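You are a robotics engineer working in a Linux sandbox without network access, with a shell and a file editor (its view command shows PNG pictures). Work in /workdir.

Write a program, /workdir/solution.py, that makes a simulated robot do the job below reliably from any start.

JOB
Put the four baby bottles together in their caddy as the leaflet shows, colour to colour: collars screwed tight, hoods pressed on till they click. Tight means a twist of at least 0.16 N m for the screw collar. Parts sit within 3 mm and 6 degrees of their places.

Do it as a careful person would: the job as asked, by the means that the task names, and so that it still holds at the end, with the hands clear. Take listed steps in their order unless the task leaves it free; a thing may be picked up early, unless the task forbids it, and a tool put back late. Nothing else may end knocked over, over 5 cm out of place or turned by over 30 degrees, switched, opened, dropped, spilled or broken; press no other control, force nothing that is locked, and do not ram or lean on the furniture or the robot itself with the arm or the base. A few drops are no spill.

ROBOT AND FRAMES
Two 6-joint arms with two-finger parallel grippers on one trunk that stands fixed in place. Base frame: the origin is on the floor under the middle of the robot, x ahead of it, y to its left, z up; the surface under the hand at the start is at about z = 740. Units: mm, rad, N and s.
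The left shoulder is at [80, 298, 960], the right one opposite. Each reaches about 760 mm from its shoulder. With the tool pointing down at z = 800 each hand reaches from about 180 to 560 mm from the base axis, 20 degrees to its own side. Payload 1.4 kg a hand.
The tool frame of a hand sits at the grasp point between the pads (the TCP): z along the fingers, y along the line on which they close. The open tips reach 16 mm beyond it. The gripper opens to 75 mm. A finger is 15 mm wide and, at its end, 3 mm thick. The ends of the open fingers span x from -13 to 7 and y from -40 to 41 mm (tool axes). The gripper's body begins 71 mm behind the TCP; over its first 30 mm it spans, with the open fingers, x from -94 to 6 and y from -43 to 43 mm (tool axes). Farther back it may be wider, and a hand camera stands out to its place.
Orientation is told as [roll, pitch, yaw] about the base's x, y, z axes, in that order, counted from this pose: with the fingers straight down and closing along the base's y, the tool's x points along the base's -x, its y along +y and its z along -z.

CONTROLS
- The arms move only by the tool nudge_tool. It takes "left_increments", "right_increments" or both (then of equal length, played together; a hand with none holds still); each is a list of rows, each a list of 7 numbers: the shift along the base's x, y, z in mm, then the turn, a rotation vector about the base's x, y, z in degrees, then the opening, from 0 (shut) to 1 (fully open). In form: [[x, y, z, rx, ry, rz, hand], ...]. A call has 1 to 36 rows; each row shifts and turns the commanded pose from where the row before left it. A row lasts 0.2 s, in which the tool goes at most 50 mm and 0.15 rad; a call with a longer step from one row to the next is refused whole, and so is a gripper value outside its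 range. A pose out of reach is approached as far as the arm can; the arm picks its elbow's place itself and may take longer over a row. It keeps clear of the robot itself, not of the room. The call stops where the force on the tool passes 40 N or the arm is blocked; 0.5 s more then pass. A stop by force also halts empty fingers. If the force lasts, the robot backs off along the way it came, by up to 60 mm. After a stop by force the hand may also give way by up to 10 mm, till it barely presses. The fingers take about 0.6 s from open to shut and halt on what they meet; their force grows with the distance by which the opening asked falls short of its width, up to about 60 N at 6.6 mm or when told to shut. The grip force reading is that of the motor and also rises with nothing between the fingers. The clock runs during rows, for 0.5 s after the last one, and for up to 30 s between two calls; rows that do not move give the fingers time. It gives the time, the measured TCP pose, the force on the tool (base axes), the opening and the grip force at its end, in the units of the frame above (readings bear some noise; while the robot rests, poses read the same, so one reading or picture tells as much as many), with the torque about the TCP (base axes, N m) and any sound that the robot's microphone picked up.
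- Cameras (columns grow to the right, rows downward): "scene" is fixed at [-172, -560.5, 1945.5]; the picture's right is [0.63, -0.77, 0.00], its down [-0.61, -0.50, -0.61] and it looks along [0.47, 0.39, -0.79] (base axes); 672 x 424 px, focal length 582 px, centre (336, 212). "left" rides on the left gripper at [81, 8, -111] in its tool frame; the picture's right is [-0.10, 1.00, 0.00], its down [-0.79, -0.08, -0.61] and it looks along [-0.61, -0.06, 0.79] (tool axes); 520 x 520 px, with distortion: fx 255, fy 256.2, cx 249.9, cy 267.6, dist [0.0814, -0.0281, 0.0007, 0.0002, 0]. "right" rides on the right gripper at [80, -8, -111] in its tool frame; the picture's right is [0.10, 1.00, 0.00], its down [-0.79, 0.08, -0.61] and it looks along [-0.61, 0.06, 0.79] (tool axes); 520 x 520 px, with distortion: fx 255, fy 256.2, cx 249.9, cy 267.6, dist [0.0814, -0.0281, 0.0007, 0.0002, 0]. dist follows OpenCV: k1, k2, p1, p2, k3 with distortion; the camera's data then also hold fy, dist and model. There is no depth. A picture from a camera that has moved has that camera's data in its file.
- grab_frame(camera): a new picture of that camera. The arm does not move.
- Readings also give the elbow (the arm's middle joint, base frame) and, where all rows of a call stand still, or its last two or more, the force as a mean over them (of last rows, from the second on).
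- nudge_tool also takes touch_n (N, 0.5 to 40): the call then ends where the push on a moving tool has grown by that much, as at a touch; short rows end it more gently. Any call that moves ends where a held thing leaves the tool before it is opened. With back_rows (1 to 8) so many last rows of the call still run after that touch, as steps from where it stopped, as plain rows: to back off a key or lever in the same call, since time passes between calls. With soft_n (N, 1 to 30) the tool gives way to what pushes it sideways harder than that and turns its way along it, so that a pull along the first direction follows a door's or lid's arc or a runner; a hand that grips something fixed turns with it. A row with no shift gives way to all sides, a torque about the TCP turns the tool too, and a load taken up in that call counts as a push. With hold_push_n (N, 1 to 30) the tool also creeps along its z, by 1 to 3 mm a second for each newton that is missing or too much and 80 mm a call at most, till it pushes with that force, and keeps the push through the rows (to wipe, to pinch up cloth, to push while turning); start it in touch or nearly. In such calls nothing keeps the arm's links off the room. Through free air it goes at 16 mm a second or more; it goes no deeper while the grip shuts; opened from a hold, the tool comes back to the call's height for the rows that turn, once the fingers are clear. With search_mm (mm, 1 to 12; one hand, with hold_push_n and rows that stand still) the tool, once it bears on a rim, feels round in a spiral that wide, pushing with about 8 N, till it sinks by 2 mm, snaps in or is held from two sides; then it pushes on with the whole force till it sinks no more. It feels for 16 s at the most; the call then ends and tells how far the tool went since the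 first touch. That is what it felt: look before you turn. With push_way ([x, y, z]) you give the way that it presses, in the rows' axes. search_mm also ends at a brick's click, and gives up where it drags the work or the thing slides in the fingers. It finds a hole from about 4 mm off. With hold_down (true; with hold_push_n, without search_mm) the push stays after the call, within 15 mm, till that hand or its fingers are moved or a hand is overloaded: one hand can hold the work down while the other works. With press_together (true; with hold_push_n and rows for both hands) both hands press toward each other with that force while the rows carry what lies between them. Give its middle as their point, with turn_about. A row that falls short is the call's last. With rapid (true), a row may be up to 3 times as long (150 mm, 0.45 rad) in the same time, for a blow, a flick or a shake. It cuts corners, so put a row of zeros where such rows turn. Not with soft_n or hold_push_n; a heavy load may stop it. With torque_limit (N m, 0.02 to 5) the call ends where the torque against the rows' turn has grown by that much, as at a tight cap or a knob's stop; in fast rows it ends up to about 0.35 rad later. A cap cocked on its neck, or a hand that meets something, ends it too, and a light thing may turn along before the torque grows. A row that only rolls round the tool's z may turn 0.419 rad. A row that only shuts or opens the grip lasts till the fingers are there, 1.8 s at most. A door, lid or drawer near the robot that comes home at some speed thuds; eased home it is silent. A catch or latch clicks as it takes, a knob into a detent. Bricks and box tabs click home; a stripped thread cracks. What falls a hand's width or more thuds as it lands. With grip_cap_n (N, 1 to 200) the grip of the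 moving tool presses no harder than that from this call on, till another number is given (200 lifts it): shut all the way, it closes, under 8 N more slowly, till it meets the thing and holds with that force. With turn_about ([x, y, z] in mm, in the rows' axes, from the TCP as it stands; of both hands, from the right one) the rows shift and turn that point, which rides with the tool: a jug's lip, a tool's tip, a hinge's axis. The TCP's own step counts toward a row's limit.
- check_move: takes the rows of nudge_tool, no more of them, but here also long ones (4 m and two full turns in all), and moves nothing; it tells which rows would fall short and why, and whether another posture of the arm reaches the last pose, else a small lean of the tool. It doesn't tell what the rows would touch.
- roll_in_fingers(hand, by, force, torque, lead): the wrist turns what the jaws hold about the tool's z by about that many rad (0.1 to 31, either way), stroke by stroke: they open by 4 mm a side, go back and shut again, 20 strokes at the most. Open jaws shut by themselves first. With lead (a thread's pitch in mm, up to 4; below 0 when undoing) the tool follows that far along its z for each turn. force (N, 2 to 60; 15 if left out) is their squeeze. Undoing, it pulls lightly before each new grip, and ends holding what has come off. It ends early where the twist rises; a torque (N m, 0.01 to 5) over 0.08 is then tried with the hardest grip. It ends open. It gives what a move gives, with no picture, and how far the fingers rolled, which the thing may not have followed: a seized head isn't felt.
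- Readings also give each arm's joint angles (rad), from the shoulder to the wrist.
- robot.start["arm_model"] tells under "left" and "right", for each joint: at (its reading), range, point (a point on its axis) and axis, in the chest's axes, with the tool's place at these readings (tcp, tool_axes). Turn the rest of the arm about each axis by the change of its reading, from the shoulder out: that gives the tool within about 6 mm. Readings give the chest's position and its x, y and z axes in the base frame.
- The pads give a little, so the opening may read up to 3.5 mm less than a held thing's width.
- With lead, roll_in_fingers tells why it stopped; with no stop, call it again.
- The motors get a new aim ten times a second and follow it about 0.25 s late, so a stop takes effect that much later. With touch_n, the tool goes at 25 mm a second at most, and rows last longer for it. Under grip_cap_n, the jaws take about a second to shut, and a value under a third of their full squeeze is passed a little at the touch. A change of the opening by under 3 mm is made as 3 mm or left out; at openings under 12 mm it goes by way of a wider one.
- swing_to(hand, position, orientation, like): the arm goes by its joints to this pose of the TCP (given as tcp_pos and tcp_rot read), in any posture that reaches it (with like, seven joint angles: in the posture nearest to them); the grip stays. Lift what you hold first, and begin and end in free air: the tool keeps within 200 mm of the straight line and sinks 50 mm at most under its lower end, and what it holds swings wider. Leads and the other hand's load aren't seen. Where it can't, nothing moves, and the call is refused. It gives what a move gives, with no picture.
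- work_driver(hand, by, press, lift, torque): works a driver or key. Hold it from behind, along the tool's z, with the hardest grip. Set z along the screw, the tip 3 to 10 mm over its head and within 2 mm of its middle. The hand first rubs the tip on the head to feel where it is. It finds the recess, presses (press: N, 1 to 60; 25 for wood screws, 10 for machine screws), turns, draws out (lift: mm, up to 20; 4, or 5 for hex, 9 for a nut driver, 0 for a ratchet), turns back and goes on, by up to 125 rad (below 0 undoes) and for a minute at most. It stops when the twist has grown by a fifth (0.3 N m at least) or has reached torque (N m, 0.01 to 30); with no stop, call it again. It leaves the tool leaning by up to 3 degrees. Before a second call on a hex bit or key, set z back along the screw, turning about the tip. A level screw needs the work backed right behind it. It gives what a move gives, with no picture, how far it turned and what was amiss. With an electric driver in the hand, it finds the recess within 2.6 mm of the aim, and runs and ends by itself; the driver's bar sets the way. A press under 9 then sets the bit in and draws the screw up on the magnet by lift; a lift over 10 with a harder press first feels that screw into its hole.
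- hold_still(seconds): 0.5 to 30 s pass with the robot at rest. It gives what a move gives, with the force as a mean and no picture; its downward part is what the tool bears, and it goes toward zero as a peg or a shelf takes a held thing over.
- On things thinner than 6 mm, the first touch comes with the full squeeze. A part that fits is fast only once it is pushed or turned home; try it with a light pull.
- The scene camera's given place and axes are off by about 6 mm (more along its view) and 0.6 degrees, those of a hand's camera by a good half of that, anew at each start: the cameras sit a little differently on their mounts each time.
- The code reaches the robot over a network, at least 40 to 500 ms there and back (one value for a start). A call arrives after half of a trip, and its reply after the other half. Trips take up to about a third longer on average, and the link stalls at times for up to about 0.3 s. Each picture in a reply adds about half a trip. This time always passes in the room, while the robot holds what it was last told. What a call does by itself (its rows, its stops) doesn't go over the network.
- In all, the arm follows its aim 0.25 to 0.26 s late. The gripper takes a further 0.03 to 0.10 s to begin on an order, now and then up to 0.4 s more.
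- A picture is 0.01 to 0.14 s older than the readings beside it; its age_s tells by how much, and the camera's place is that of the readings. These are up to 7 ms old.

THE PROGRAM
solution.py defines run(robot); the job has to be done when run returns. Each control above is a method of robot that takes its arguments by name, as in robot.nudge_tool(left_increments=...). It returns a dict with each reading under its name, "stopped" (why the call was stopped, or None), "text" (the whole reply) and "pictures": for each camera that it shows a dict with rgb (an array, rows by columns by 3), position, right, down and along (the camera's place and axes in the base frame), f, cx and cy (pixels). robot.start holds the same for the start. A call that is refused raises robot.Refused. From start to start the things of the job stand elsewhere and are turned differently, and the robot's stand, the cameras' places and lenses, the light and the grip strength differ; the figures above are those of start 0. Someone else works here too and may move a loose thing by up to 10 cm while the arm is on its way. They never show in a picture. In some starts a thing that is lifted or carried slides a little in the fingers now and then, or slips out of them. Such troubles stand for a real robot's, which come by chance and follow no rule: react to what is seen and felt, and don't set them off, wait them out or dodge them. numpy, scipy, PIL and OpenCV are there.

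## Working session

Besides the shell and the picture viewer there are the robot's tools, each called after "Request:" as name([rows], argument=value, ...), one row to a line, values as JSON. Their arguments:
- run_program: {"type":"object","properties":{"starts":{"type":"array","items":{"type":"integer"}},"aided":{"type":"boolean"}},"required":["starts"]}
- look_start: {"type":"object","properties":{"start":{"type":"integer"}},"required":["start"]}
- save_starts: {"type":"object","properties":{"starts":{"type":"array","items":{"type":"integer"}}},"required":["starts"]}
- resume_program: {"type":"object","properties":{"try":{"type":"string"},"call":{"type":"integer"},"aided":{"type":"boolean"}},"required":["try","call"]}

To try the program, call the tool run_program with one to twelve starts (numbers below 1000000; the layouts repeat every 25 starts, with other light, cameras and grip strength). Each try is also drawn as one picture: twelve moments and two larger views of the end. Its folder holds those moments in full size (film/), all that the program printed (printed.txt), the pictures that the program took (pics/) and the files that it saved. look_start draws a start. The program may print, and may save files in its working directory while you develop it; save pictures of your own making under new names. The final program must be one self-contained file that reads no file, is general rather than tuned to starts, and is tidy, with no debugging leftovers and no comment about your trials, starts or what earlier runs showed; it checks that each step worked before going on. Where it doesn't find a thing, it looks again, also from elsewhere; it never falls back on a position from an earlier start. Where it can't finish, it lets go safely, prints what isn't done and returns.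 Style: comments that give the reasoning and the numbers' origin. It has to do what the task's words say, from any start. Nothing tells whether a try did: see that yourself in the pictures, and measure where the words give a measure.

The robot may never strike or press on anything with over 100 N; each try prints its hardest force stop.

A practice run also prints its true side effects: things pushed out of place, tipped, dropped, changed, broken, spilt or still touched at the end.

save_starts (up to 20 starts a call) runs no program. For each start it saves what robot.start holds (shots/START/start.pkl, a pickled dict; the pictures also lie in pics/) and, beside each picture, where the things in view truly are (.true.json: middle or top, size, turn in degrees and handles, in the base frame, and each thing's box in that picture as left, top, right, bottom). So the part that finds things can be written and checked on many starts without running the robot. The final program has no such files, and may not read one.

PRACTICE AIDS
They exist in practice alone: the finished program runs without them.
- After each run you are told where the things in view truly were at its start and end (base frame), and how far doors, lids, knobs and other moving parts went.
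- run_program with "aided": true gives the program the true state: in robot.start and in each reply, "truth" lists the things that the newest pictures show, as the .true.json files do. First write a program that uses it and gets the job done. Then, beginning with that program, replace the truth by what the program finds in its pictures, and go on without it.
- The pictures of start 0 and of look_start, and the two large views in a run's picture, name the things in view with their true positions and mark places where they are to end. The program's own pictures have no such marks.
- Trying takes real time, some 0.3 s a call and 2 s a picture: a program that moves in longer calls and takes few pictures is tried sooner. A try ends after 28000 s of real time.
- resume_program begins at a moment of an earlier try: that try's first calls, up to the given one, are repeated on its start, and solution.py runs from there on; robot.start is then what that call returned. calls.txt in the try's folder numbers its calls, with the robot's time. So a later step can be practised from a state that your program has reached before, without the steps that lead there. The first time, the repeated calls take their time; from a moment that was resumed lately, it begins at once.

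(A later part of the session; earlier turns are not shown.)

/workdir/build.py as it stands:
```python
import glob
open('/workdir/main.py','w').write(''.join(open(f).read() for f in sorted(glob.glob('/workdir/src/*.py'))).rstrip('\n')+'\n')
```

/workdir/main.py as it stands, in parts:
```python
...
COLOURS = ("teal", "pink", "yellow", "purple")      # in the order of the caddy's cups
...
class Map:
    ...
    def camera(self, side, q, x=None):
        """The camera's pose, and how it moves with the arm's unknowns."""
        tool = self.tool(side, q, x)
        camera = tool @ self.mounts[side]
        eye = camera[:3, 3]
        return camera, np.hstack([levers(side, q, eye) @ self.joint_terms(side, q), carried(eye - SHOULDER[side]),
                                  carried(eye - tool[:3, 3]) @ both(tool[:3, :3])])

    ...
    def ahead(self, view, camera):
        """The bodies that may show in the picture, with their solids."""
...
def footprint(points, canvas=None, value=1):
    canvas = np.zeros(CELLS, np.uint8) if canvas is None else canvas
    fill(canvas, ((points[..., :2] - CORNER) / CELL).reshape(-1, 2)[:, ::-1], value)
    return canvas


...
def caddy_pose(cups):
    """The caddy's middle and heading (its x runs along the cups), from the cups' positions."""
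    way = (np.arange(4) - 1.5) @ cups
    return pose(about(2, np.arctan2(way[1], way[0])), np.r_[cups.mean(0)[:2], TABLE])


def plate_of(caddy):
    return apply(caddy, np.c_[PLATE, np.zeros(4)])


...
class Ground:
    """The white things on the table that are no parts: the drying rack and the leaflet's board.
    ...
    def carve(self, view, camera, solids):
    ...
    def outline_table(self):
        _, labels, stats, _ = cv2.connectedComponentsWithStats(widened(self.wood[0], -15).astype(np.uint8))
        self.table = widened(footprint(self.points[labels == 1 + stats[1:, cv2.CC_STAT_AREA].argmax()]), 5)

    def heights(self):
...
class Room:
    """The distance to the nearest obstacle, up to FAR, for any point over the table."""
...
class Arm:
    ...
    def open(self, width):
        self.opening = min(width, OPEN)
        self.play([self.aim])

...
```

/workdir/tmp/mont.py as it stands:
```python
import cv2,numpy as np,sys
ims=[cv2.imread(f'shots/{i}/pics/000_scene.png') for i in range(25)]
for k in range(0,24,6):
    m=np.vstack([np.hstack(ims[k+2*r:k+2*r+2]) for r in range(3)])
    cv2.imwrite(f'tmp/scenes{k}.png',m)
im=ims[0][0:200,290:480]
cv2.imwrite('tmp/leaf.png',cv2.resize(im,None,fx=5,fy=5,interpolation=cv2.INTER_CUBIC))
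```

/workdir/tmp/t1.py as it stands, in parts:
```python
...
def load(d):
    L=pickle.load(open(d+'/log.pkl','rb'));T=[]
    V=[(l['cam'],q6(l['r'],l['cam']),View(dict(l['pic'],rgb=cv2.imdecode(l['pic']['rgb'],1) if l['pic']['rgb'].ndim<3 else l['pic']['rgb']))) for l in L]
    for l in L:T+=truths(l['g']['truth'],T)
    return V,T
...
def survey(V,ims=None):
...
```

```bash
cd /workdir && cat src/5_arm.py src/6_plan.py
```

```text
# --------------------------------------------------------------------------- moving an arm

# Measured by pressing on the table: each joint is a spring (N m per rad) that stays short of
# its aim by a band of friction (rad).  A call stops as blocked at 0.175 rad off the aim.
STIFFNESS = np.array([80.0, 80, 80, 10, 10, 10])
FRICTION = np.array([2.2, 5.5, 4.5, 4.0, 3.8, 3.3]) / 1000
MOST_BEND = .155
OPEN = 75.0


class Trouble(Exception):
    """A step did not work out; the job looks at what is there and plans anew."""


def bend(side, q, press):
    """How far past q the joints have to aim for the tool to press down with this force."""
    return -levers(side, q)[..., 2, :] / 1000 * press / STIFFNESS


def most_press(side, q):
    with np.errstate(divide="ignore"):
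        return ((MOST_BEND - FRICTION) / abs(bend(side, q, 1.0))).min(-1)


def margins(q):
    """How far each joint is from the end of its range; below 0 where there is no posture."""
    return np.nan_to_num(np.minimum(q - LOW, HIGH - q), nan=-1)


def between(start, goal, count):
    shares = np.arange(1, count + 1)[:, None] / count
    return pose(turn(shares * turn_of(goal[:3, :3] @ start[:3, :3].T)) @ start[:3, :3],
                start[:3, 3] + shares * (goal[:3, 3] - start[:3, 3]))


def gap(a, b):
    """The distance and the angle between poses."""
    return norm(a[..., :3, 3] - b[..., :3, 3]), norm(turn_of(a[..., :3, :3] @ np.swapaxes(b[..., :3, :3], -1, -2)))


class Arm:
    """One arm, moved in true coordinates as the map has them."""

    def __init__(self, robot, side, world):
        self.robot, self.side, self.world = robot, side, world
        self.read(robot.start)
        self.aim, self.aim_known = self.q, False    # the posture that the motors are asked for
        self.sag, self.pushed = np.zeros(6), np.zeros(6)
        self.opening, self.load, self.parked = OPEN, None, False

    def read(self, reply):
        self.q = np.delete(np.array(reply[self.side + "_joint angles"], float), 2)
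        self.width, self.said = reply[self.side + "_grip_width"], reply["text"]

    @property
    def tool(self):
        return self.world.tool(self.side, self.q)

    def play(self, aims, **options):
        """Send the motors through these postures, one to a row.  Gives why it stopped, if it did."""
        aims = np.clip(aims, LOW + (.01, .01, .13, .01, .01, .01), HIGH - .01)
        steps = [self.aim]
        for aim in aims:                            # a row goes 50 mm and 0.15 rad at the most
            distance, angle = gap(*chain(self.side, np.array([steps[-1], aim]))[0])
            steps += list(np.linspace(steps[-1], aim, 2 + int(max(distance / 45, angle / .135)))[1:])
        tools = chain(self.side, np.array(steps))[0]
        turns = turn_of(tools[1:, :3, :3] @ np.swapaxes(tools[:-1, :3, :3], 1, 2))
        rows = np.c_[np.diff(tools[:, :3, 3], axis=0), np.degrees(turns), np.full(len(turns), self.opening / OPEN)]
        self.parked = False
        for first in range(0, len(rows), 36):
            reply = self.robot.nudge_tool(**{self.side + "_increments": rows[first:first + 36].tolist()}, **options)
            self.read(reply)
            if reply["stopped"] or "out of reach" in self.said:
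                # The robot then aims at where the hand is, and no longer where the rows left it.
                self.aim, self.aim_known, self.pushed = self.q, False, np.zeros(6)
                return reply["stopped"] or "out of reach"
            self.aim = steps[min(first + 36, len(rows))]
        return None

    def follow(self, path, press=0.0, touching=False, **options):
        """Make the joints read along a path, pressing down with `press` (a number, or one for each step)."""
        start, goal, slack, aims = self.q, self.q, self.aim - self.q - self.pushed, []
        for q, force in zip(path, np.broadcast_to(press, len(path))):
            moving = abs(q - goal) > .0012          # about the readings' noise
            slack = np.where(moving, self.sag + FRICTION * np.sign(q - goal), slack)
            goal, self.pushed = np.where(moving, q, goal), bend(self.side, q, force)
            aims.append(goal + slack + self.pushed)
        stop = self.play(aims, **options)
        if not (stop or touching or np.any(press)):
            self.sag = np.clip(self.sag + .6 * (goal - self.q) * (goal != start), -.02, .02)
        return stop

    def joints(self, tools):
        path = np.array([self.world.joints(self.side, tool) for tool in tools])
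        if (margins(path) < (.01, .01, .12, .01, .01, .01)).any():
            raise Trouble("a place is out of reach")
        return path

    def must(self, stop):
        if stop:
            raise Trouble(f"the {self.side} arm stopped: {stop}")

    def line(self, goal, step=10.0, touching=False):
        """Go straight to a pose, `step` mm to a row."""
        distance, angle = gap(self.tool, goal)
        self.must(self.follow(self.joints(between(self.tool, goal, 1 + int(max(distance / step, angle / .06)))),
                              touching=touching))

    def settle(self, goal, step=10.0, within=.8):
        """Go to a pose, and correct till the readings agree with it."""
        for _ in range(4):
            distance, angle = gap(self.tool, goal)
            if distance < within and angle < .012:
                break
            self.line(goal, step)

    def relax(self):
        """Take the strain out of the arm, so that it does not jump when the fingers open."""
        self.pushed = np.zeros(6)
        self.play([self.q + self.sag])

    def open(self, width):
        self.opening = min(width, OPEN)
        self.play([self.aim])

    def shut(self, force):
        self.opening = 0.0
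        self.play([self.aim], grip_cap_n=force)

    def find_aim(self):
        """Rows are steps from the last aim, which is only roughly known at the start and after a stop."""
        tool = chain(self.side, self.q)[0]
        try:
            self.read(self.robot.swing_to(
                hand=self.side, position=tool[:3, 3].tolist(), like=np.insert(self.q, 2, 0).tolist(),
                orientation=Rotation.from_matrix(tool[:3, :3] @ DOWN).as_euler("xyz").tolist()))
        except self.robot.Refused:
            return
        self.aim, self.aim_known = solve_chain(self.side, tool), True

    def route(self, goal, room):
        """Postures from here to the goal: up, across and down, as low as the room allows."""
        load = self.load.points() if self.load else np.zeros((0, 3))
        width = max(self.width, self.opening)
        points = np.vstack([hand_points(self.side, width)[0], load])
        ends = np.array([self.q, goal])
        lowest = apply(self.world.tool(self.side, ends), points)[..., 2].min(1) - TABLE
        best, best_lack = None, np.inf
        for level in (0, 70, 105, 135, 165, 195, 225, 255, 290):
            corners = [ends[0], *(raised(q, max(0, level - low)) for q, low in zip(ends, lowest)), ends[1]]
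            path = np.vstack([np.linspace(a, b, 2 + int(abs(b - a).max() / .015)) for a, b in zip(corners, corners[1:])])
            tools = self.world.tool(self.side, path)
            clear = room.clearance(self.side, tools, width, load)
            distance, angle = gap(tools[1:], tools[:-1])
            way = np.r_[0, np.cumsum(np.maximum(distance, 290 * np.maximum(angle, abs(np.diff(path, axis=0)).max(1))))]
            # 25 mm from everything, but for the two ends, which may lie nearer to things.
            wanted = np.minimum.reduce([np.full(len(way), 25), clear[0] - 3 + way / 8, clear[-1] - 3 + (way[-1] - way) / 8])
            lack = (wanted - clear).max()
            if lack < best_lack - 2:
                best, best_lack = (path, way), lack
            if lack <= 0:
                break
        path, way = best
        marks = [0.0]                               # 34 mm to a row, easing in and out
        while marks[-1] < way[-1]:
            marks.append(marks[-1] + min(34, 10 + .6 * marks[-1], 5 + .4 * (way[-1] - marks[-1])))
        return np.stack([np.interp(marks[1:] or marks, way, column) for column in path.T], 1)

    def travel(self, goal, room):
        """Go through free air to a posture."""
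        self.must(self.follow(self.route(goal, room)))
        if not self.aim_known:
            self.find_aim()

    def park(self, room):
        """Wait high up at the arm's own side, out of the other's way."""
        if not self.parked:
            self.opening = OPEN
            self.travel(np.array([-.87, .05, 1.7, 1.25, np.pi / 2, 0]), room)
            self.parked = True


# --------------------------------------------------------------------------- grips and plans

class Grip:
    """A way to take a part: the fingers close square to its axis, and may lean and spin about it.

    `height` is where the pads' lowest corner comes on the part.  `leans` (degrees) is the range of
    the angle between the fingers and the axis; above 0 the camera's side goes down.  Under -48 the
    finger's wide back would come lower than its tip.  `width` is the opening that the grip reads.
    """

    def __init__(self, height, leans, opening, width, force, depth=8.0, fits=True):
        self.height, self.opening, self.width, self.force, self.fits = height, opening, width, force, fits
        self.depth = depth                          # the axis crosses the pads so far past the TCP
        self.leans = np.radians(np.concatenate([np.arange(a, b + 1, 6) for a, b in zip(leans[::2], leans[1::2])]))

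    def tools(self, position, axis, spins):
        """The tool's poses for all leans (rows) and spins (columns)."""
        rotation = about(1, -self.leans) @ DOWN
        level = self.height + (16 - self.depth) * abs(np.cos(self.leans)) + 7.5 * abs(np.sin(self.leans))
        own = pose(rotation, level[:, None] * UP - self.depth * rotation[..., 2])
        return along(position, axis) @ pose(about(2, spins), np.zeros(3)) @ own[:, None]


# The second grips of the vent (its tube) and the teat (its nipple) serve only to fetch them.
GRIPS = {"bottle": [Grip(55, (-48, 78), 75, 52.8, 25)],
         "vent": [Grip(2.7, (-48, 84), 36, 23.4, 15), Grip(-42, (-126, -60, 84, 126), 28, 8.5, 15, 11, fits=False)],
         "teat": [Grip(4.5, (-48, 66), 52, 28, 8), Grip(26, (30, 72), 34, 9, 8, 10, fits=False)],
         "collar": [Grip(3, (-48, 60), 72, 52.5, 25)],
         "hood": [Grip(5, (-48, 66), 72, 53, 20)]}
SPINS = np.radians(np.arange(0, 360, 7.5))
STANDOFF = 60.0                                     # from here the fingers are clear of any part that they will take
RELAY = 3.0                                         # what it costs to set a part down on the way


class Choices:
    """All ways for one arm to take one grip at one place, with what each costs (inf: impossible).

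    `shifts` are further places, relative to this one, that the hand has to get to with the part.
    """

    def __init__(self, world, room, side, grip, position, axis, shifts=(), spins=SPINS):
        self.side, self.grip = side, grip
        self.tools = grip.tools(position, axis, spins)
        self.q = world.joints(side, self.tools)
        self.cost = np.full(self.tools.shape[:2], np.inf)
        self.back = np.zeros(self.tools.shape[:2] + (3,))
        index = np.nonzero((margins(self.q) > 0).all(-1))
        if not len(index[0]):
            return
        tools = self.tools[index]

        def strain(tools, ease=0):
            """Near a joint's end the arm cannot correct its aim, and near things it must not err."""
            left = margins(world.joints(side, tools))
            elbow, rest = left[:, 2], np.delete(left, 2, 1).min(1)
            clear = room.clearance(side, tools, grip.opening)
            cost = (np.maximum(.6 - elbow, 0) / .3) ** 2 + (np.maximum(.2 - rest, 0) / .15) ** 2
            cost += (np.maximum(12 + ease - clear, 0) / 5) ** 2
            return np.where((elbow > .2) & (rest > .05) & (clear >= 3), cost, np.inf)

        cost = np.max([strain(shifted(tools, shift)) for shift in [np.zeros(3), *shifts]], 0)
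        keep = np.isfinite(cost)
        index, tools, cost = tuple(i[keep] for i in index), tools[keep], cost[keep]
        # The hand comes and goes along its fingers, where the camera keeps the part in view, or else upright.
        backs = np.array([unit(UP / 2 - tools[:, :3, 2]), UP + 0 * tools[:, :3, 2]]) * STANDOFF
        extra = np.array([np.maximum(strain(shifted(tools, back / 2)), strain(shifted(tools, back))) for back in backs])
        extra[1] += .8
        self.back[index] = backs[extra.argmin(0), np.arange(len(tools))]
        eyes = apply(shifted(tools, self.back[index] / 2), MOUNT[side][None, :3, 3])
        view = room.distance(eyes + np.linspace(.15, .75, 7)[:, None] * (position + 10 * UP - eyes)).min(1)
        self.cost[index] = (np.maximum(cost, extra.min(0)) + 1.2 * (view < 4) + .08 * self.q[index][:, 5] ** 2
                            + .5 * np.arccos(-tools[:, 2, 2].clip(-1, 1)) ** 2
                            + grip.fits * .4 * (grip.leans[index[0]] - .25) ** 2)

    def best(self, lean):
        spin = self.cost[lean].argmin()
        return self.tools[lean, spin], self.back[lean, spin]


class Station:
    """A place where a part is, or could be put, with the cheapest way there for each arm, grip and lean."""

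    def __init__(self, world, room, kind, position, axis, shifts, final=False):
        self.position, self.axis, self.shifts = position, axis, shifts
        self.choices = [Choices(world, room, side, grip, position, axis, shifts) for side in SIDE for grip in GRIPS[kind]]
        self.options = [(choices, lean) for choices in self.choices for lean in range(len(choices.cost))]
        self.cost = np.concatenate([c.cost.min(1) + (np.inf if final and not c.grip.fits else 0) for c in self.choices])


class Hop:
    """Taking a part at one station and putting it down at another, in one grip."""

    def __init__(self, body, source, target):
        self.body, self.source, self.target = body, source, target
        option = (source.cost + target.cost).argmin()
        choices, lean = source.options[option]
        self.side, self.grip = choices.side, choices.grip
        self.take, self.put = choices.best(lean), target.options[option][0].best(lean)


def cheapest(source, target, stops):
    """The cost of the best way with up to two stops, and the station that it goes to first."""
    cost, first = (source.cost + target.cost).min(), target
    if stops:
        costs = np.array([stop.cost for stop in stops])
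        onward = (costs + target.cost).min(1) + RELAY
        onward = np.minimum(onward, ((costs[:, None] + costs).min(2) + onward).min(1) + RELAY)
        total = (costs + source.cost).min(1) + onward
        if total.min() < cost:
            cost, first = total.min(), stops[total.argmin()]
    return cost, first


def aimed(tool, inside, position, axis):
    """The pose nearest to `tool` in which a part, lying in the hand as `inside`, is at this place."""
    rotation = turn(swing(tool[:3, :3] @ inside[1], axis)) @ tool[:3, :3]
    return pose(rotation, position - rotation @ inside[0])


class Load:
    """A part in the hand, and how it lies there (tool axes)."""

    def __init__(self, body, grip, tool):
        self.body, self.grip = body, grip
        position, axis = body.in_view(tool)
        self.position, self.axis = position * (1, 0, 1), unit(axis * (1, 0, 1))    # the fingers centre it
        self.trust(1)

    def trust(self, looseness):
        """Take the present pose as the one to expect.  A part slides along the pads and pivots between them."""
        self.anchor = self.position, self.axis
        lever = carried(self.position - (0, 0, self.grip.depth))
        self.covariance = lever @ np.diag(np.square([1.2 * looseness, .4, 1.2 * looseness, .015, .04 * looseness, .015])) @ lever.T

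    @property
    def inside(self):
        return self.position, self.axis

    def points(self):
        return np.vstack([rings.reshape(-1, 3) for rings in rings_of(self.body.layers, *self.inside, count=8)])

    def in_view(self, mount):
        return (self.position - mount[:3, 3]) @ mount[:3, :3], self.axis @ mount[:3, :3]

    def check(self, view, mount, others):
        """Measure how the part lies in the hand.  False if it is not seen there."""
        into = both(mount[:3, :3].T)
        wide = into @ (9 * self.covariance + spread(.5, .5, .01)) @ into.T
        sighting = sight(view, self.body.layers, *self.in_view(mount), others, wide, 9)
        if not sighting:
            return False
        rows = sighting.rows @ into
        for looseness in (1, 6):
            self.position, self.axis = self.anchor
            if looseness > 1:                       # it has slid
                self.trust(looseness)
            misfit = sighting.misfit(*self.in_view(mount))
            pull = np.linalg.solve(rows @ self.covariance @ rows.T + np.eye(5), misfit)
            change = self.covariance @ rows.T @ pull
            self.position, self.axis = self.position + change[:3], turn(change[3:]) @ self.axis
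            if misfit @ pull < 20:
                break
        if looseness > 1:
            self.trust(1.5)
        return True
```

```bash
cd /workdir && cat tmp/t1.py; cat tmp/t3.py | head -60; cat last.sh mont.py; cat tmp/plot.py; ls tmp | head -100; ls runs | tail -30
```

```text
import sys,glob,pickle,time;sys.path.insert(0,'/workdir')
import main as M
from main import *
np.set_printoptions(precision=2,suppress=True,linewidth=170)
NM={'baby bottle':'bottle','vent tube':'vent','teat':'teat','screw collar':'collar','bottle hood':'hood'}
def q6(r,h):return np.delete(np.array(r[h+'_joint angles']),2)
def load(d):
    L=pickle.load(open(d+'/log.pkl','rb'));T=[]
    V=[(l['cam'],q6(l['r'],l['cam']),View(dict(l['pic'],rgb=cv2.imdecode(l['pic']['rgb'],1) if l['pic']['rgb'].ndim<3 else l['pic']['rgb']))) for l in L]
    for l in L:T+=truths(l['g']['truth'],T)
    return V,T
def truths(tr,T=()):
    out=[]
    for t in tr:
        c=np.array(t['centre'],float);y=np.radians(t['yaw'])
        if 'caddy' in t['name']:new=[('cup',np.r_[c[:2]+(k-1.5)*82*np.array([np.cos(y),np.sin(y)]),740],UP) for k in range(4)]
        else:
            k=NM[t['name']];a=np.radians(t['tilt']);a=np.array([np.sin(a)*np.sin(y),-np.sin(a)*np.cos(y),np.cos(a)])
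            new=[(k,c+a*{'vent':32.3,'bottle':-50,'teat':-20,'collar':-9,'hood':-24}[k],a)]
        out+=[n for n in new if not any(norm(n[1]-o[1])<5 for o in T)]
    return out
def compare(m,T,verbose=True):
    pairs=[];extra=[];left=list(T)
    for b in sorted(m.bodies,key=lambda b:-b.seen):
        c=[t for t in left if t[0]==b.kind and norm(t[1]-b.position)<35]
        if c:pairs.append((b,c[0]));left=[t for t in left if t is not c[0]]
        else:extra.append(b)
    A=np.array([b.position[:2] for b,t in pairs]);B=np.array([t[1][:2] for b,t in pairs]);a,b=A-A.mean(0),B-B.mean(0)
    th=np.arctan2((a[:,0]*b[:,1]-a[:,1]*b[:,0]).sum(),(a*b).sum());e=a@about(2,th)[:2,:2].T-b
    print(' n',len(pairs),'shift',A.mean(0)-B.mean(0),'rms',np.sqrt((e**2).sum(1).mean()).round(2),'max',norm(e).max().round(1),pairs[norm(e).argmax()][0].kind,'minseen',sorted(b.seen for b,t in pairs)[:5],
      'vent',[(round(b.position[2]-t[1][2],1).item(),round(np.degrees(norm(swing(b.axis,t[2]))),1).item()) for b,t in pairs if b.kind=='vent'])
    if extra or left:print('   extra',[(b.kind,b.colour,b.position.round(),b.seen) for b in extra],'missing',[(t[0],t[1].round()) for t in left])
def draw(m,h,q,v,f=1.5):
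    im=cv2.resize(np.clip(v.image*1.2,0,255).astype(np.uint8)[:,:,::-1],None,fx=f,fy=f,interpolation=cv2.INTER_CUBIC);cam=m.camera(h,q)[0];A=m.ahead(v,cam);al=[s for S in A.values() for s in S]
    for b,S in A.items():
        for s in S:
            if s.colour:
                for p in v.project(open_outline(v,s,al)[0]):cv2.circle(im,tuple(((p+.5)*f).astype(int)),1,(255,255,255) if b.last==m.looks else (0,0,255),-1)
    return im
def survey(V,ims=None):
    mounts={h:find_mount(h,[v for s,q,v in V if s==h][:12],75.) for h in SIDE};m=Map(mounts)
    for h,q,v in V:v.hide_fingers(mounts[h],75.)
    for ps in range(2):
        m.restart()
        for h,q,v in V:
            m.observe(h,q,v)
            if ims is not None and ps==1:ims.append(draw(m,h,q,v))
        yield m
if __name__=='__main__':
  for st in sys.argv[1:]:
    V,T=load('runs/025_start'+st);t=time.time();ims=[]
    print(st)
    for m in survey(V,ims):compare(m,T)
    print('   t',round(time.time()-t,1))
  cv2.imwrite('tmp/a.png',np.vstack([np.hstack([ims[i],ims[j]]) for i,j in((1,4),(5,9),(12,13))]))
from t1 import *
out=[]
for st in '0 1 2 5 10 12 22 24'.split():
    V,T=load('runs/025_start'+st);m=list(survey(V))[-1]
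    X,Y=np.meshgrid(np.arange(150,950,4.),np.arange(-700,700,4.),indexing='ij');N={}
    for z in(4,68):
        n=np.zeros((3,)+X.shape)
        for h,q,v in V:
            cam=m.camera(h,q)[0];cv=v.blank()
            for S in m.ahead(v,cam).values():
                for s in S:s.paint(v,cv)
            c=apply(inverse(cam),np.stack([X,Y,X*0+740+z],-1));p=v.project(c);ok=v.shows(p)&(c[...,2]>30)&(norm(c)<700)&(sample(grow(cv,3),p)==0)
            n+=np.array([ok,ok&(sample(v.pale,p)>0),ok&(sample(v.wood,p)>0)])
        N[z]=n
    im=np.zeros(X.shape+(3,),np.uint8);im[N[4][0]>0]=(70,70,70);im[N[4][2]>0]=(40,90,140)
    low=(N[4][2]==0)&(N[4][1]>0);im[low]=(160,160,160);im[low&(N[68][2]==0)]=(255,255,255)
    for b in m.bodies:cv2.circle(im,(int((b.position[1]+700)/4),int((b.position[0]-150)/4)),5,(0,200,0) if b.kind!='cup' else (255,0,255),1)
    out.append(cv2.resize(im[::-1,::-1],None,fx=2,fy=2,interpolation=0))
cv2.imwrite('tmp/a.png',np.vstack([np.hstack(out[i:i+2]) for i in range(0,8,2)]))
#!/bin/bash
d=$(ls -d /workdir/runs/* | tail -1); cat $d/printed.txt | cut -c1-${2:-200} | tail -n ${1:-1000}
import sys,cv2,glob,numpy as np
d=sorted(glob.glob('/workdir/runs/*'))[-1];n=int(sys.argv[1]);ims=[]
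for f in sys.argv[2:]:
    for g in sorted(glob.glob(f if f[0]=='/' else d+'/'+f+'.png')):
        im=cv2.imread(g)[0:320,90:410];im=cv2.resize(cv2.convertScaleAbs(im,alpha=1.3),(420,420),interpolation=cv2.INTER_CUBIC);cv2.putText(im,g.split('/')[-1][:-4],(5,20),0,.6,(255,255,255),2);ims.append(im)
while len(ims)%n:ims.append(ims[0]*0)
cv2.imwrite('/workdir/tmp/a.png',np.vstack([np.hstack(ims[i:i+n]) for i in range(0,len(ims),n)]))
import cv2,numpy as np
class Ax:
    def __init__(s,x0,x1,y0,y1,k,grid=10):
        s.x0,s.y1,s.k=x0,y1,k;s.im=np.full((int((y1-y0)*k),int((x1-x0)*k),3),255,np.uint8)
        for x in range(int(np.ceil(x0/grid))*grid,int(x1),grid):cv2.line(s.im,s.P(x,y0),s.P(x,y1),(225,)*3);cv2.putText(s.im,str(x),(s.P(x,0)[0],10),0,.33,(0,0,0))
        for y in range(int(np.ceil(y0/grid))*grid,int(y1),grid):cv2.line(s.im,s.P(x0,y),s.P(x1,y),(225,)*3);cv2.putText(s.im,str(y),(0,s.P(0,y)[1]),0,.33,(0,0,0))
    def P(s,x,y):return int(round((x-s.x0)*s.k)),int(round((s.y1-y)*s.k))
    def dots(s,x,y,c,r=0):
        for a,b in zip(x,y):cv2.circle(s.im,s.P(a,b),r,c,-1)
__pycache__
a.png
b.png
blk.py
c.png
cal1.py
cal2.py
cal3.py
cal4.py
cal5.py
col.py
fing.py
fing2.py
fing3.py
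fing4.py
lay.png
leaf.png
mont.py
o1
o2
plot.py
poses.pkl
scenes0.png
scenes12.png
scenes18.png
scenes6.png
stiff.py
sv.py
t1.py
t2.py
t3.py
t4.py
t5.py
006_start0
007_start0
007_start12
007_start21
008_start12
009_start12
010_start12
011_start0
012_start12
013_start12
014_start12
015_start12
016_start12
017_start12
018_start12
019_start12
020_start12
021_start0
022_start12
023_start12
024_start12
025_start0
025_start1
025_start10
025_start12
025_start2
025_start22
025_start24
025_start5
026_start12
```

```bash
cd /workdir && cat dev.py | head -150; cat tmp/sv.py; cat tmp/t4.py; cat tmp/t5.py; ls runs/025_start0 runs/025_start0/*/ | head -40; cat runs/019_start12/calls.txt | tail -5
```

```text
import sys;sys.path.insert(0,'/workdir/tmp')
from cal1 import *
NAMES={'bottle':'baby bottle','vent':'vent tube','teat':'teat','collar':'screw collar','hood':'bottle hood','caddy':'bottle caddy'}
class Dev(Bot):
    def __init__(s,robot):
        Bot.__init__(s,robot);s.D={h:(np.zeros(3),np.eye(3)) for h in SG};s.truth=robot.start.get('truth');s.goal={};s.t0=None
        for h in SG: s.open[h]=min(1.,s.r[h+'_grip_width']/75) if s.r[h+'_gripper_force']<3 else 0.
    def th(s,k,i=0):
        L=[t for t in s.truth if t['name']==NAMES[k]]
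        if isinstance(i,int): return L[i]
        q=pose(s.r,i)[0] if isinstance(i,str) else np.array(i)
        return min(L,key=lambda t:np.linalg.norm(t['centre']-q)) if L else dict(centre=[0,0,0],yaw=0,tilt=0)
    def pos(s,k,i=0): return np.array(s.th(k,i)['centre'],float)
    def cup(s,k):
        t=s.th('caddy');y=np.radians(t['yaw']);return np.r_[np.array(t['centre'][:2])+(k-1.5)*82*np.array([np.cos(y),np.sin(y)]),740]
    def tell(s,*items):
        g=s.robot.grab_frame(camera='scene');s.truth=g['truth']
        for k,i in items: t=s.th(k,i);print('    ',k,i,t['centre'],t['yaw'],t['tilt'])
    def loc(s,h):
        g=s.pic(h);s.truth=g['truth'];v=View(g['pictures'][h])
        O=[o for o,t in zip(objs(s.truth),[t for t in s.truth for _ in range(4 if 'caddy' in t['name'] else 0 if 'vent' in t['name'] and t['tilt']!=78 else 1)]) if t['centre'][2] in(756,790,760,749,764,753)]
        p,R=pose(s.r,h);dp,dR=s.D[h]
        if h in s.goal and s.goal[h]: v.R=dR@v.R0;v.C=p+dp+dR@(v.C0-p)
        else: coarse(v,O)
        s.goal[h]=1
        M,res,n=fitcam(v,O,(8,6,4,3,2,2));dR=v.R@v.R0.T
        if n>150:s.D[h]=(v.C+dR@(p-v.C0)-p,dR)
        print('   loc',n,round(res,2),s.D[h][0].round(1),np.degrees(rv(dR)).round(1));return v
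    def true(s,h):
        p,R=pose(s.r,h);return p+s.D[h][0],s.D[h][1]@R
    def to(s,h,p,R,op=None,fine=0,**k):
        p=np.array(p,float)-s.D[h][0];R=s.D[h][1].T@R
        if not ok(h,p,R,0):print('UNREACH',p,ik(h,p,R))
        s.go(h,p,R,op,**k)
        for i in range(fine):
            e=p-pose(s.r,h)[0]
            if np.linalg.norm(e)<.8:break
            s.go(h,s.cmd[h][0]+e*.8,R)
        s.snd()
    def snd(s):
        if "heard" not in s.r["text"] and "reach" not in s.r["text"]: return
        for l in s.r['text'].split('\n'):
            if not l.startswith(('left_','right_','clock','chest','left joints','right joints')):print('   >>',l[:300])
    def rel(s,h,d,turn=(0,0,0),op=None,**k):
        s.go(h,s.cmd[h][0]+d,rot(np.radians(turn))@s.cmd[h][1],op,**k);s.snd()
        if s.r['stopped']: s.cmd[h]=pose(s.r,h)
def azim(h,p): return np.degrees(np.arctan2(p[1]-300*SG[h],p[0]-60))
def look(b,h,name):
    g=b.robot.grab_frame(camera=h);b.truth=g['truth'];cv2.imwrite(name+'.png',g['pictures'][h]['rgb'][:,:,::-1])
def vaxis(t):
    y=np.radians(t['yaw']);T=np.radians(t['tilt']);return np.array([np.sin(T)*np.sin(y),-np.sin(T)*np.cos(y),np.cos(T)])
def pick(b,h,k,i,dz,R,cap,op=1.,up=100,off=np.zeros(3)):
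    p=b.pos(k,i)+[0,0,dz]+off;z=R[:,2]
    b.to(h,p-z*60+[0,0,60],R,op=op);b.loc(h);p=b.pos(k,i)+[0,0,dz]+off
    b.to(h,p-z*45,R);b.loc(h);b.tell((k,i));p=b.pos(k,i)+[0,0,dz]+off
    b.to(h,p-z*45,R,fine=1);b.to(h,p,R,fine=2,v=12);look(b,h,k+'0')
    b.rel(h,[0,0,0],op=0.,grip_cap_n=cap);b.tell((k,i));print('width',b.r[h+'_grip_width'],b.r[h+'_gripper_force']);look(b,h,k+'1');b.rel(h,[0,0,up],v=20);b.tell((k,h))
def servo(b,h,k,i,goal,n=3):
    for j in range(n):
        b.tell((k,i));e=goal-b.pos(k,i)
        if np.abs(e).max()<1.01:break
        b.rel(h,e,v=20)
from cal4 import axes
K=np.array([80,80,80,10,10,10.])
def jac(h,q,p):
    A,P=axes(h,q);return np.vstack([np.cross(A,(p-P)/1000).T,A.T])
def ff(h,p,R,N,M=0):
    q=ik(h,p,R);return fk(h,q+jac(h,q,p).T@[0,0,-N,0,0,M]/K)
def path(b,h,poses,**k):
    rows=[]
    for p,R in poses: rows+=b.rows(h,p,R,v=20,w=.1)
    for i in range(0,len(rows),36): b.r=b.robot.nudge_tool(**{h+'_increments':rows[i:i+36]},**k)
    b.snd()
def tau(b,h,key='_force'):
    r=b.r;p,R=pose(r,h);return jac(h,q6(r,h),p).T@np.r_[r[h+key],r[h+'_moment']]
import sys,pickle,cv2,numpy as np
L=pickle.load(open(f'/workdir/runs/025_start{sys.argv[1]}/log.pkl','rb'))
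ims=[cv2.resize(cv2.convertScaleAbs(cv2.imdecode(l['pic']['rgb'],1)[:,:,::-1],alpha=1.2),(400,400),interpolation=cv2.INTER_AREA) for l in L]
cv2.imwrite('/workdir/tmp/a.png',np.vstack([np.hstack(ims[i:i+4]) for i in range(0,16,4)]))
from t1 import *
for h in SIDE:
    A=[];B=[];D=[]
    for st in range(25):
        r=pickle.load(open(f'shots/{st}/start.pkl','rb'));p=r['pictures'][h];C=pose(np.c_[p['right'],p['down'],p['along']],p['position'])
        for T,o in((chain(h,q6(r,h))[0],A),(pose(Rotation.from_euler('xyz',r[h+'_tcp_rot']).as_matrix()@DOWN,r[h+'_tcp_pos']),B)):
            m=inverse(T)@C;o.append(np.r_[m[:3,3],1000*turn_of(m[:3,:3]@MOUNT[h][:3,:3].T)])
    print(h[0],np.mean(A,0),np.std(A,0),'|',np.mean(B,0),np.std(B,0))
L=pickle.load(open('runs/007_start0/log.pkl','rb'));h='left'
for l in L[:8]:
    p=l['pic'];C=pose(np.c_[p['right'],p['down'],p['along']],p['position']);T=chain(h,q6(l['r'],h))[0];print(l['cam'],(inverse(T)@C)[:3,3],T[:3,3]-l['r'][h+'_tcp_pos'],1000*(solve_chain(h,C@inverse(MOUNT[h]))-q6(l['r'],h)))
from t1 import *
st=sys.argv[1]
L=pickle.load(open(f'runs/007_start{st}/log.pkl','rb'));V,T=load(f'runs/007_start{st}')
mounts={h:find_mount(h,[v for s,q,v in V if s==h][::6],75.) for h in SIDE}
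for h,q,v in V:v.hide_fingers(mounts[h],75.)
del_=[]
for mode in('joint','pose','pic'):
    m=Map(mounts);D=[];t=time.time()
    for l,(h,q,v) in zip(L,V):
        p=l['pic'];C=pose(np.c_[p['right'],p['down'],p['along']],p['position'])
        if mode=='pic':q=solve_chain(h,C@inverse(MOUNT[h]))
        if mode=='pose':q=solve_chain(h,pose(Rotation.from_euler('xyz',l['r'][h+'_tcp_rot']).as_matrix()@DOWN,l['r'][h+'_tcp_pos']))
        x=m.errors[h].copy();x[m.PASSING]=0;a=m.tool(h,q,x);m.observe(h,q,v);b=m.tool(h,q)
        if sum(b.last==m.looks for b in m.bodies)>3:D.append(np.r_[(b-a)[:3,3],1000*turn_of(b[:3,:3]@a[:3,:3].T)])
    D=np.array(D);print(mode,len(D),1.48*np.median(abs(D),0),round(time.time()-t));compare(m,T)
runs/025_start0:
calls.txt
film
film.png
log.pkl
pics
printed.txt
solution.py

runs/025_start0/film/:
00_0s.png
01_8s.png
02_14s.png
03_14s.png
04_22s.png
05_27s.png
06_34s.png
07_41s.png
08_49s.png
09_49s.png
10_54s.png
11_57s.png

runs/025_start0/pics/:
000_left.json
000_left.png
000_right.json
000_right.png
000_scene.json
000_scene.png
003_left.json
003_left.png
006_left.json
006_left.png
008_left.json
008_left.png
011_left.json
011_left.png
013_left.json
013_left.png
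342 479.2 s nudge_tool
343 486.5 s nudge_tool
344 486.9 s grab_frame
345 488.4 s nudge_tool
346 488.8 s grab_frame
```

View /workdir/tmp/scenes0.png

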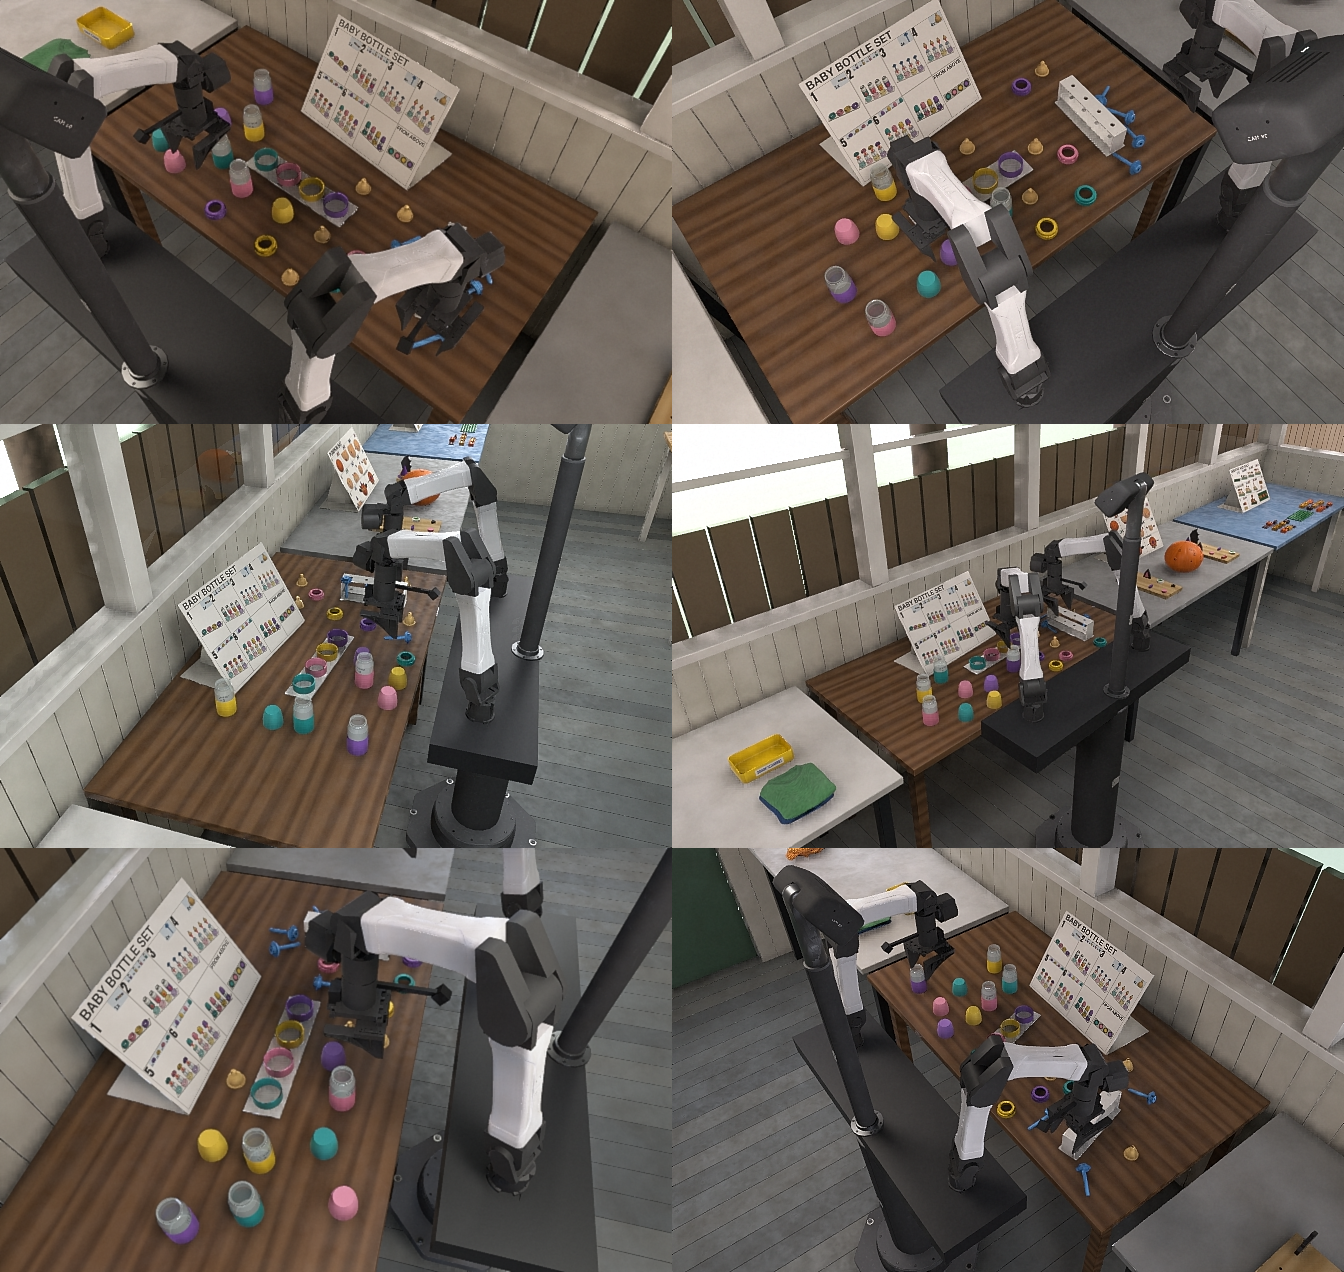

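```bash
cd /workdir && cat runs/025_start0/solution.py | tail -50; cat runs/025_start0/calls.txt | head -60; python3 - <<'E'
import pickle
r=pickle.load(open('shots/0/start.pkl','rb'))
print(r.keys()); print(r['text'][:1500])
E
```

```text
import sys;sys.path.insert(0,'/workdir')
from dev import *
SURVEY=[(35,230,960,0,0),(-10,220,960,0,20),(-55,260,960,0,0),(-50,420,980,10,-30),(-25,490,960,20,30),(-10,360,990,5,-50),(10,470,960,20,-20),(30,420,980,10,40)]
def jgo(b,h,q1):
    q0=ik(h,*b.cmd[h]);n=int(np.ceil(max(abs(q1-q0).max()/.07,1)));rows=[]
    for t in np.linspace(0,1,n+1)[1:]:rows+=b.rows(h,*fk(h,q0+(q1-q0)*t),v=48,w=.145)
    for i in range(0,len(rows),36):b.r=b.robot.nudge_tool(**{h+'_increments':rows[i:i+36]})
    b.snd()
def Q(h,az,r,z,t,ro):
    s=SG[h];a=np.radians(az*s);return ik(h,np.array([60+r*np.cos(a),300*s+r*np.sin(a),z]),ori(az*s,t,ro*s))
def run(robot):
    b=Dev(robot);b.quiet=True
    jgo(b,'right',Q('right',45,250,980,5,0))
    for h in SG:
        for v in SURVEY: jgo(b,h,Q(h,*v));b.pic(h)
        jgo(b,h,Q(h,45,250,980,5,0))
    for l in b.log:l['pic']['rgb']=cv2.imencode('.png',l['pic']['rgb'])[1]
    b.save()
1 2.0 s nudge_tool
2 4.8 s nudge_tool
3 4.8 s grab_frame
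4 7.8 s nudge_tool
5 7.8 s grab_frame
6 11.0 s nudge_tool
7 11.1 s grab_frame
8 13.9 s nudge_tool
9 14.0 s grab_frame
10 17.4 s nudge_tool
11 17.4 s grab_frame
12 21.8 s nudge_tool
13 21.9 s grab_frame
14 23.9 s nudge_tool
15 24.0 s grab_frame
16 27.4 s nudge_tool
17 27.5 s grab_frame
18 30.3 s nudge_tool
19 31.5 s nudge_tool
20 31.6 s grab_frame
21 34.4 s nudge_tool
22 34.4 s grab_frame
23 37.6 s nudge_tool
24 37.7 s grab_frame
25 40.5 s nudge_tool
26 40.6 s grab_frame
27 44.1 s nudge_tool
28 44.2 s grab_frame
29 48.6 s nudge_tool
30 48.7 s grab_frame
31 50.7 s nudge_tool
32 50.8 s grab_frame
33 54.2 s nudge_tool
34 54.2 s grab_frame
35 57.1 s nudge_tool
dict_keys(['stopped', 'text', 'clock', 'left_tcp_pos', 'left_tcp_rot', 'left_force', 'left_moment', 'left_grip_width', 'left_gripper_force', 'left_joint angles', 'left_elbow', 'right_tcp_pos', 'right_tcp_rot', 'right_force', 'right_moment', 'right_grip_width', 'right_gripper_force', 'right_joint angles', 'right_elbow', 'chest position', 'chest axes', 'pictures', 'arm_model'])
clock: 0.0
left_tcp_pos: [330.6, 268.1, 958.2]
left_tcp_rot: [0.004, -0.002, 0.0]
left_force: [-0.5, 0.0, 0.3]
left_moment: [-0.02, -0.01, 0.02]
left_grip_width: 75.0
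left_gripper_force: 0.1
left_joint angles: [0.103, 0.169, 0.0, 1.726, 1.243, 1.574, 0.103]
left_elbow: [123.9, 292.9, 1220.1]
right_tcp_pos: [298.9, -401.0, 954.3]
right_tcp_rot: [-0.011, 0.0, -0.004]
right_force: [-0.1, -0.8, -0.6]
right_moment: [-0.01, 0.02, 0.02]
right_grip_width: 75.0
right_gripper_force: 0.1
right_joint angles: [-0.339, 0.11, 0.0, 1.812, 1.218, 1.581, -0.335]
right_elbow: [106.0, -315.9, 1221.9]
chest position: [-0.1, -0.1, 960.0]
chest axes: [[1.0, 0.0004, 0.0], [-0.0004, 1.0, 0.0], [0.0, 0.0, 1.0]]
```

```bash
cd /workdir && python3 build.py && cat > tmp/t6.py <<'E'
from t1 import *
out=[]
for st in '0 1 2 5 10 12 22 24'.split():
    V,T=load('runs/025_start'+st);m=list(survey(V))[-1]
    g=Ground();t=time.time()
    for h,q,v in V:
        cam=m.camera(h,q)[0]
        g.carve(v,cam,[s for S in m.ahead(v,cam).values() for s in S])
    t1=time.time()-t;t=time.time()
    cups=np.array([max((b for b in m.bodies if b.kind=='cup' and b.colour==c),key=lambda b:b.seen).position for c in COLOURS])
    cad=caddy_pose(cups);footprint(plate_of(cad),g.plates);g.outline_table();H=g.heights();t2=time.time()-t;t=time.time()
    room=Room(H,m.bodies,cad);t3=time.time()-t
    print(st,round(t1,2),round(t2,2),round(t3,2))
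    pickle.dump((m,g,T),open(f'tmp/map{st}.pkl','wb'))
    im=cv2.applyColorMap(room.heights,cv2.COLORMAP_JET);im[room.heights==0]=(40,90,140);im[(room.heights==0)&~g.wood[0]]=(90,90,90);im[~g.table&(room.heights==0)]=0
    out.append(cv2.resize(im[::-1,::-1],None,fx=1.2,fy=1.2,interpolation=0))
cv2.imwrite('tmp/a.png',np.vstack([np.hstack(out[i:i+2]) for i in range(0,8,2)]))
E
OMP_NUM_THREADS=1 python3 tmp/t6.py
```

```text
0 0.45 0.02 0.06
1 0.49 0.02 0.06
2 0.5 0.02 0.06
5 0.54 0.02 0.07
10 0.53 0.02 0.06
12 0.55 0.02 0.06
22 0.56 0.02 0.07
24 0.52 0.02 0.08
```

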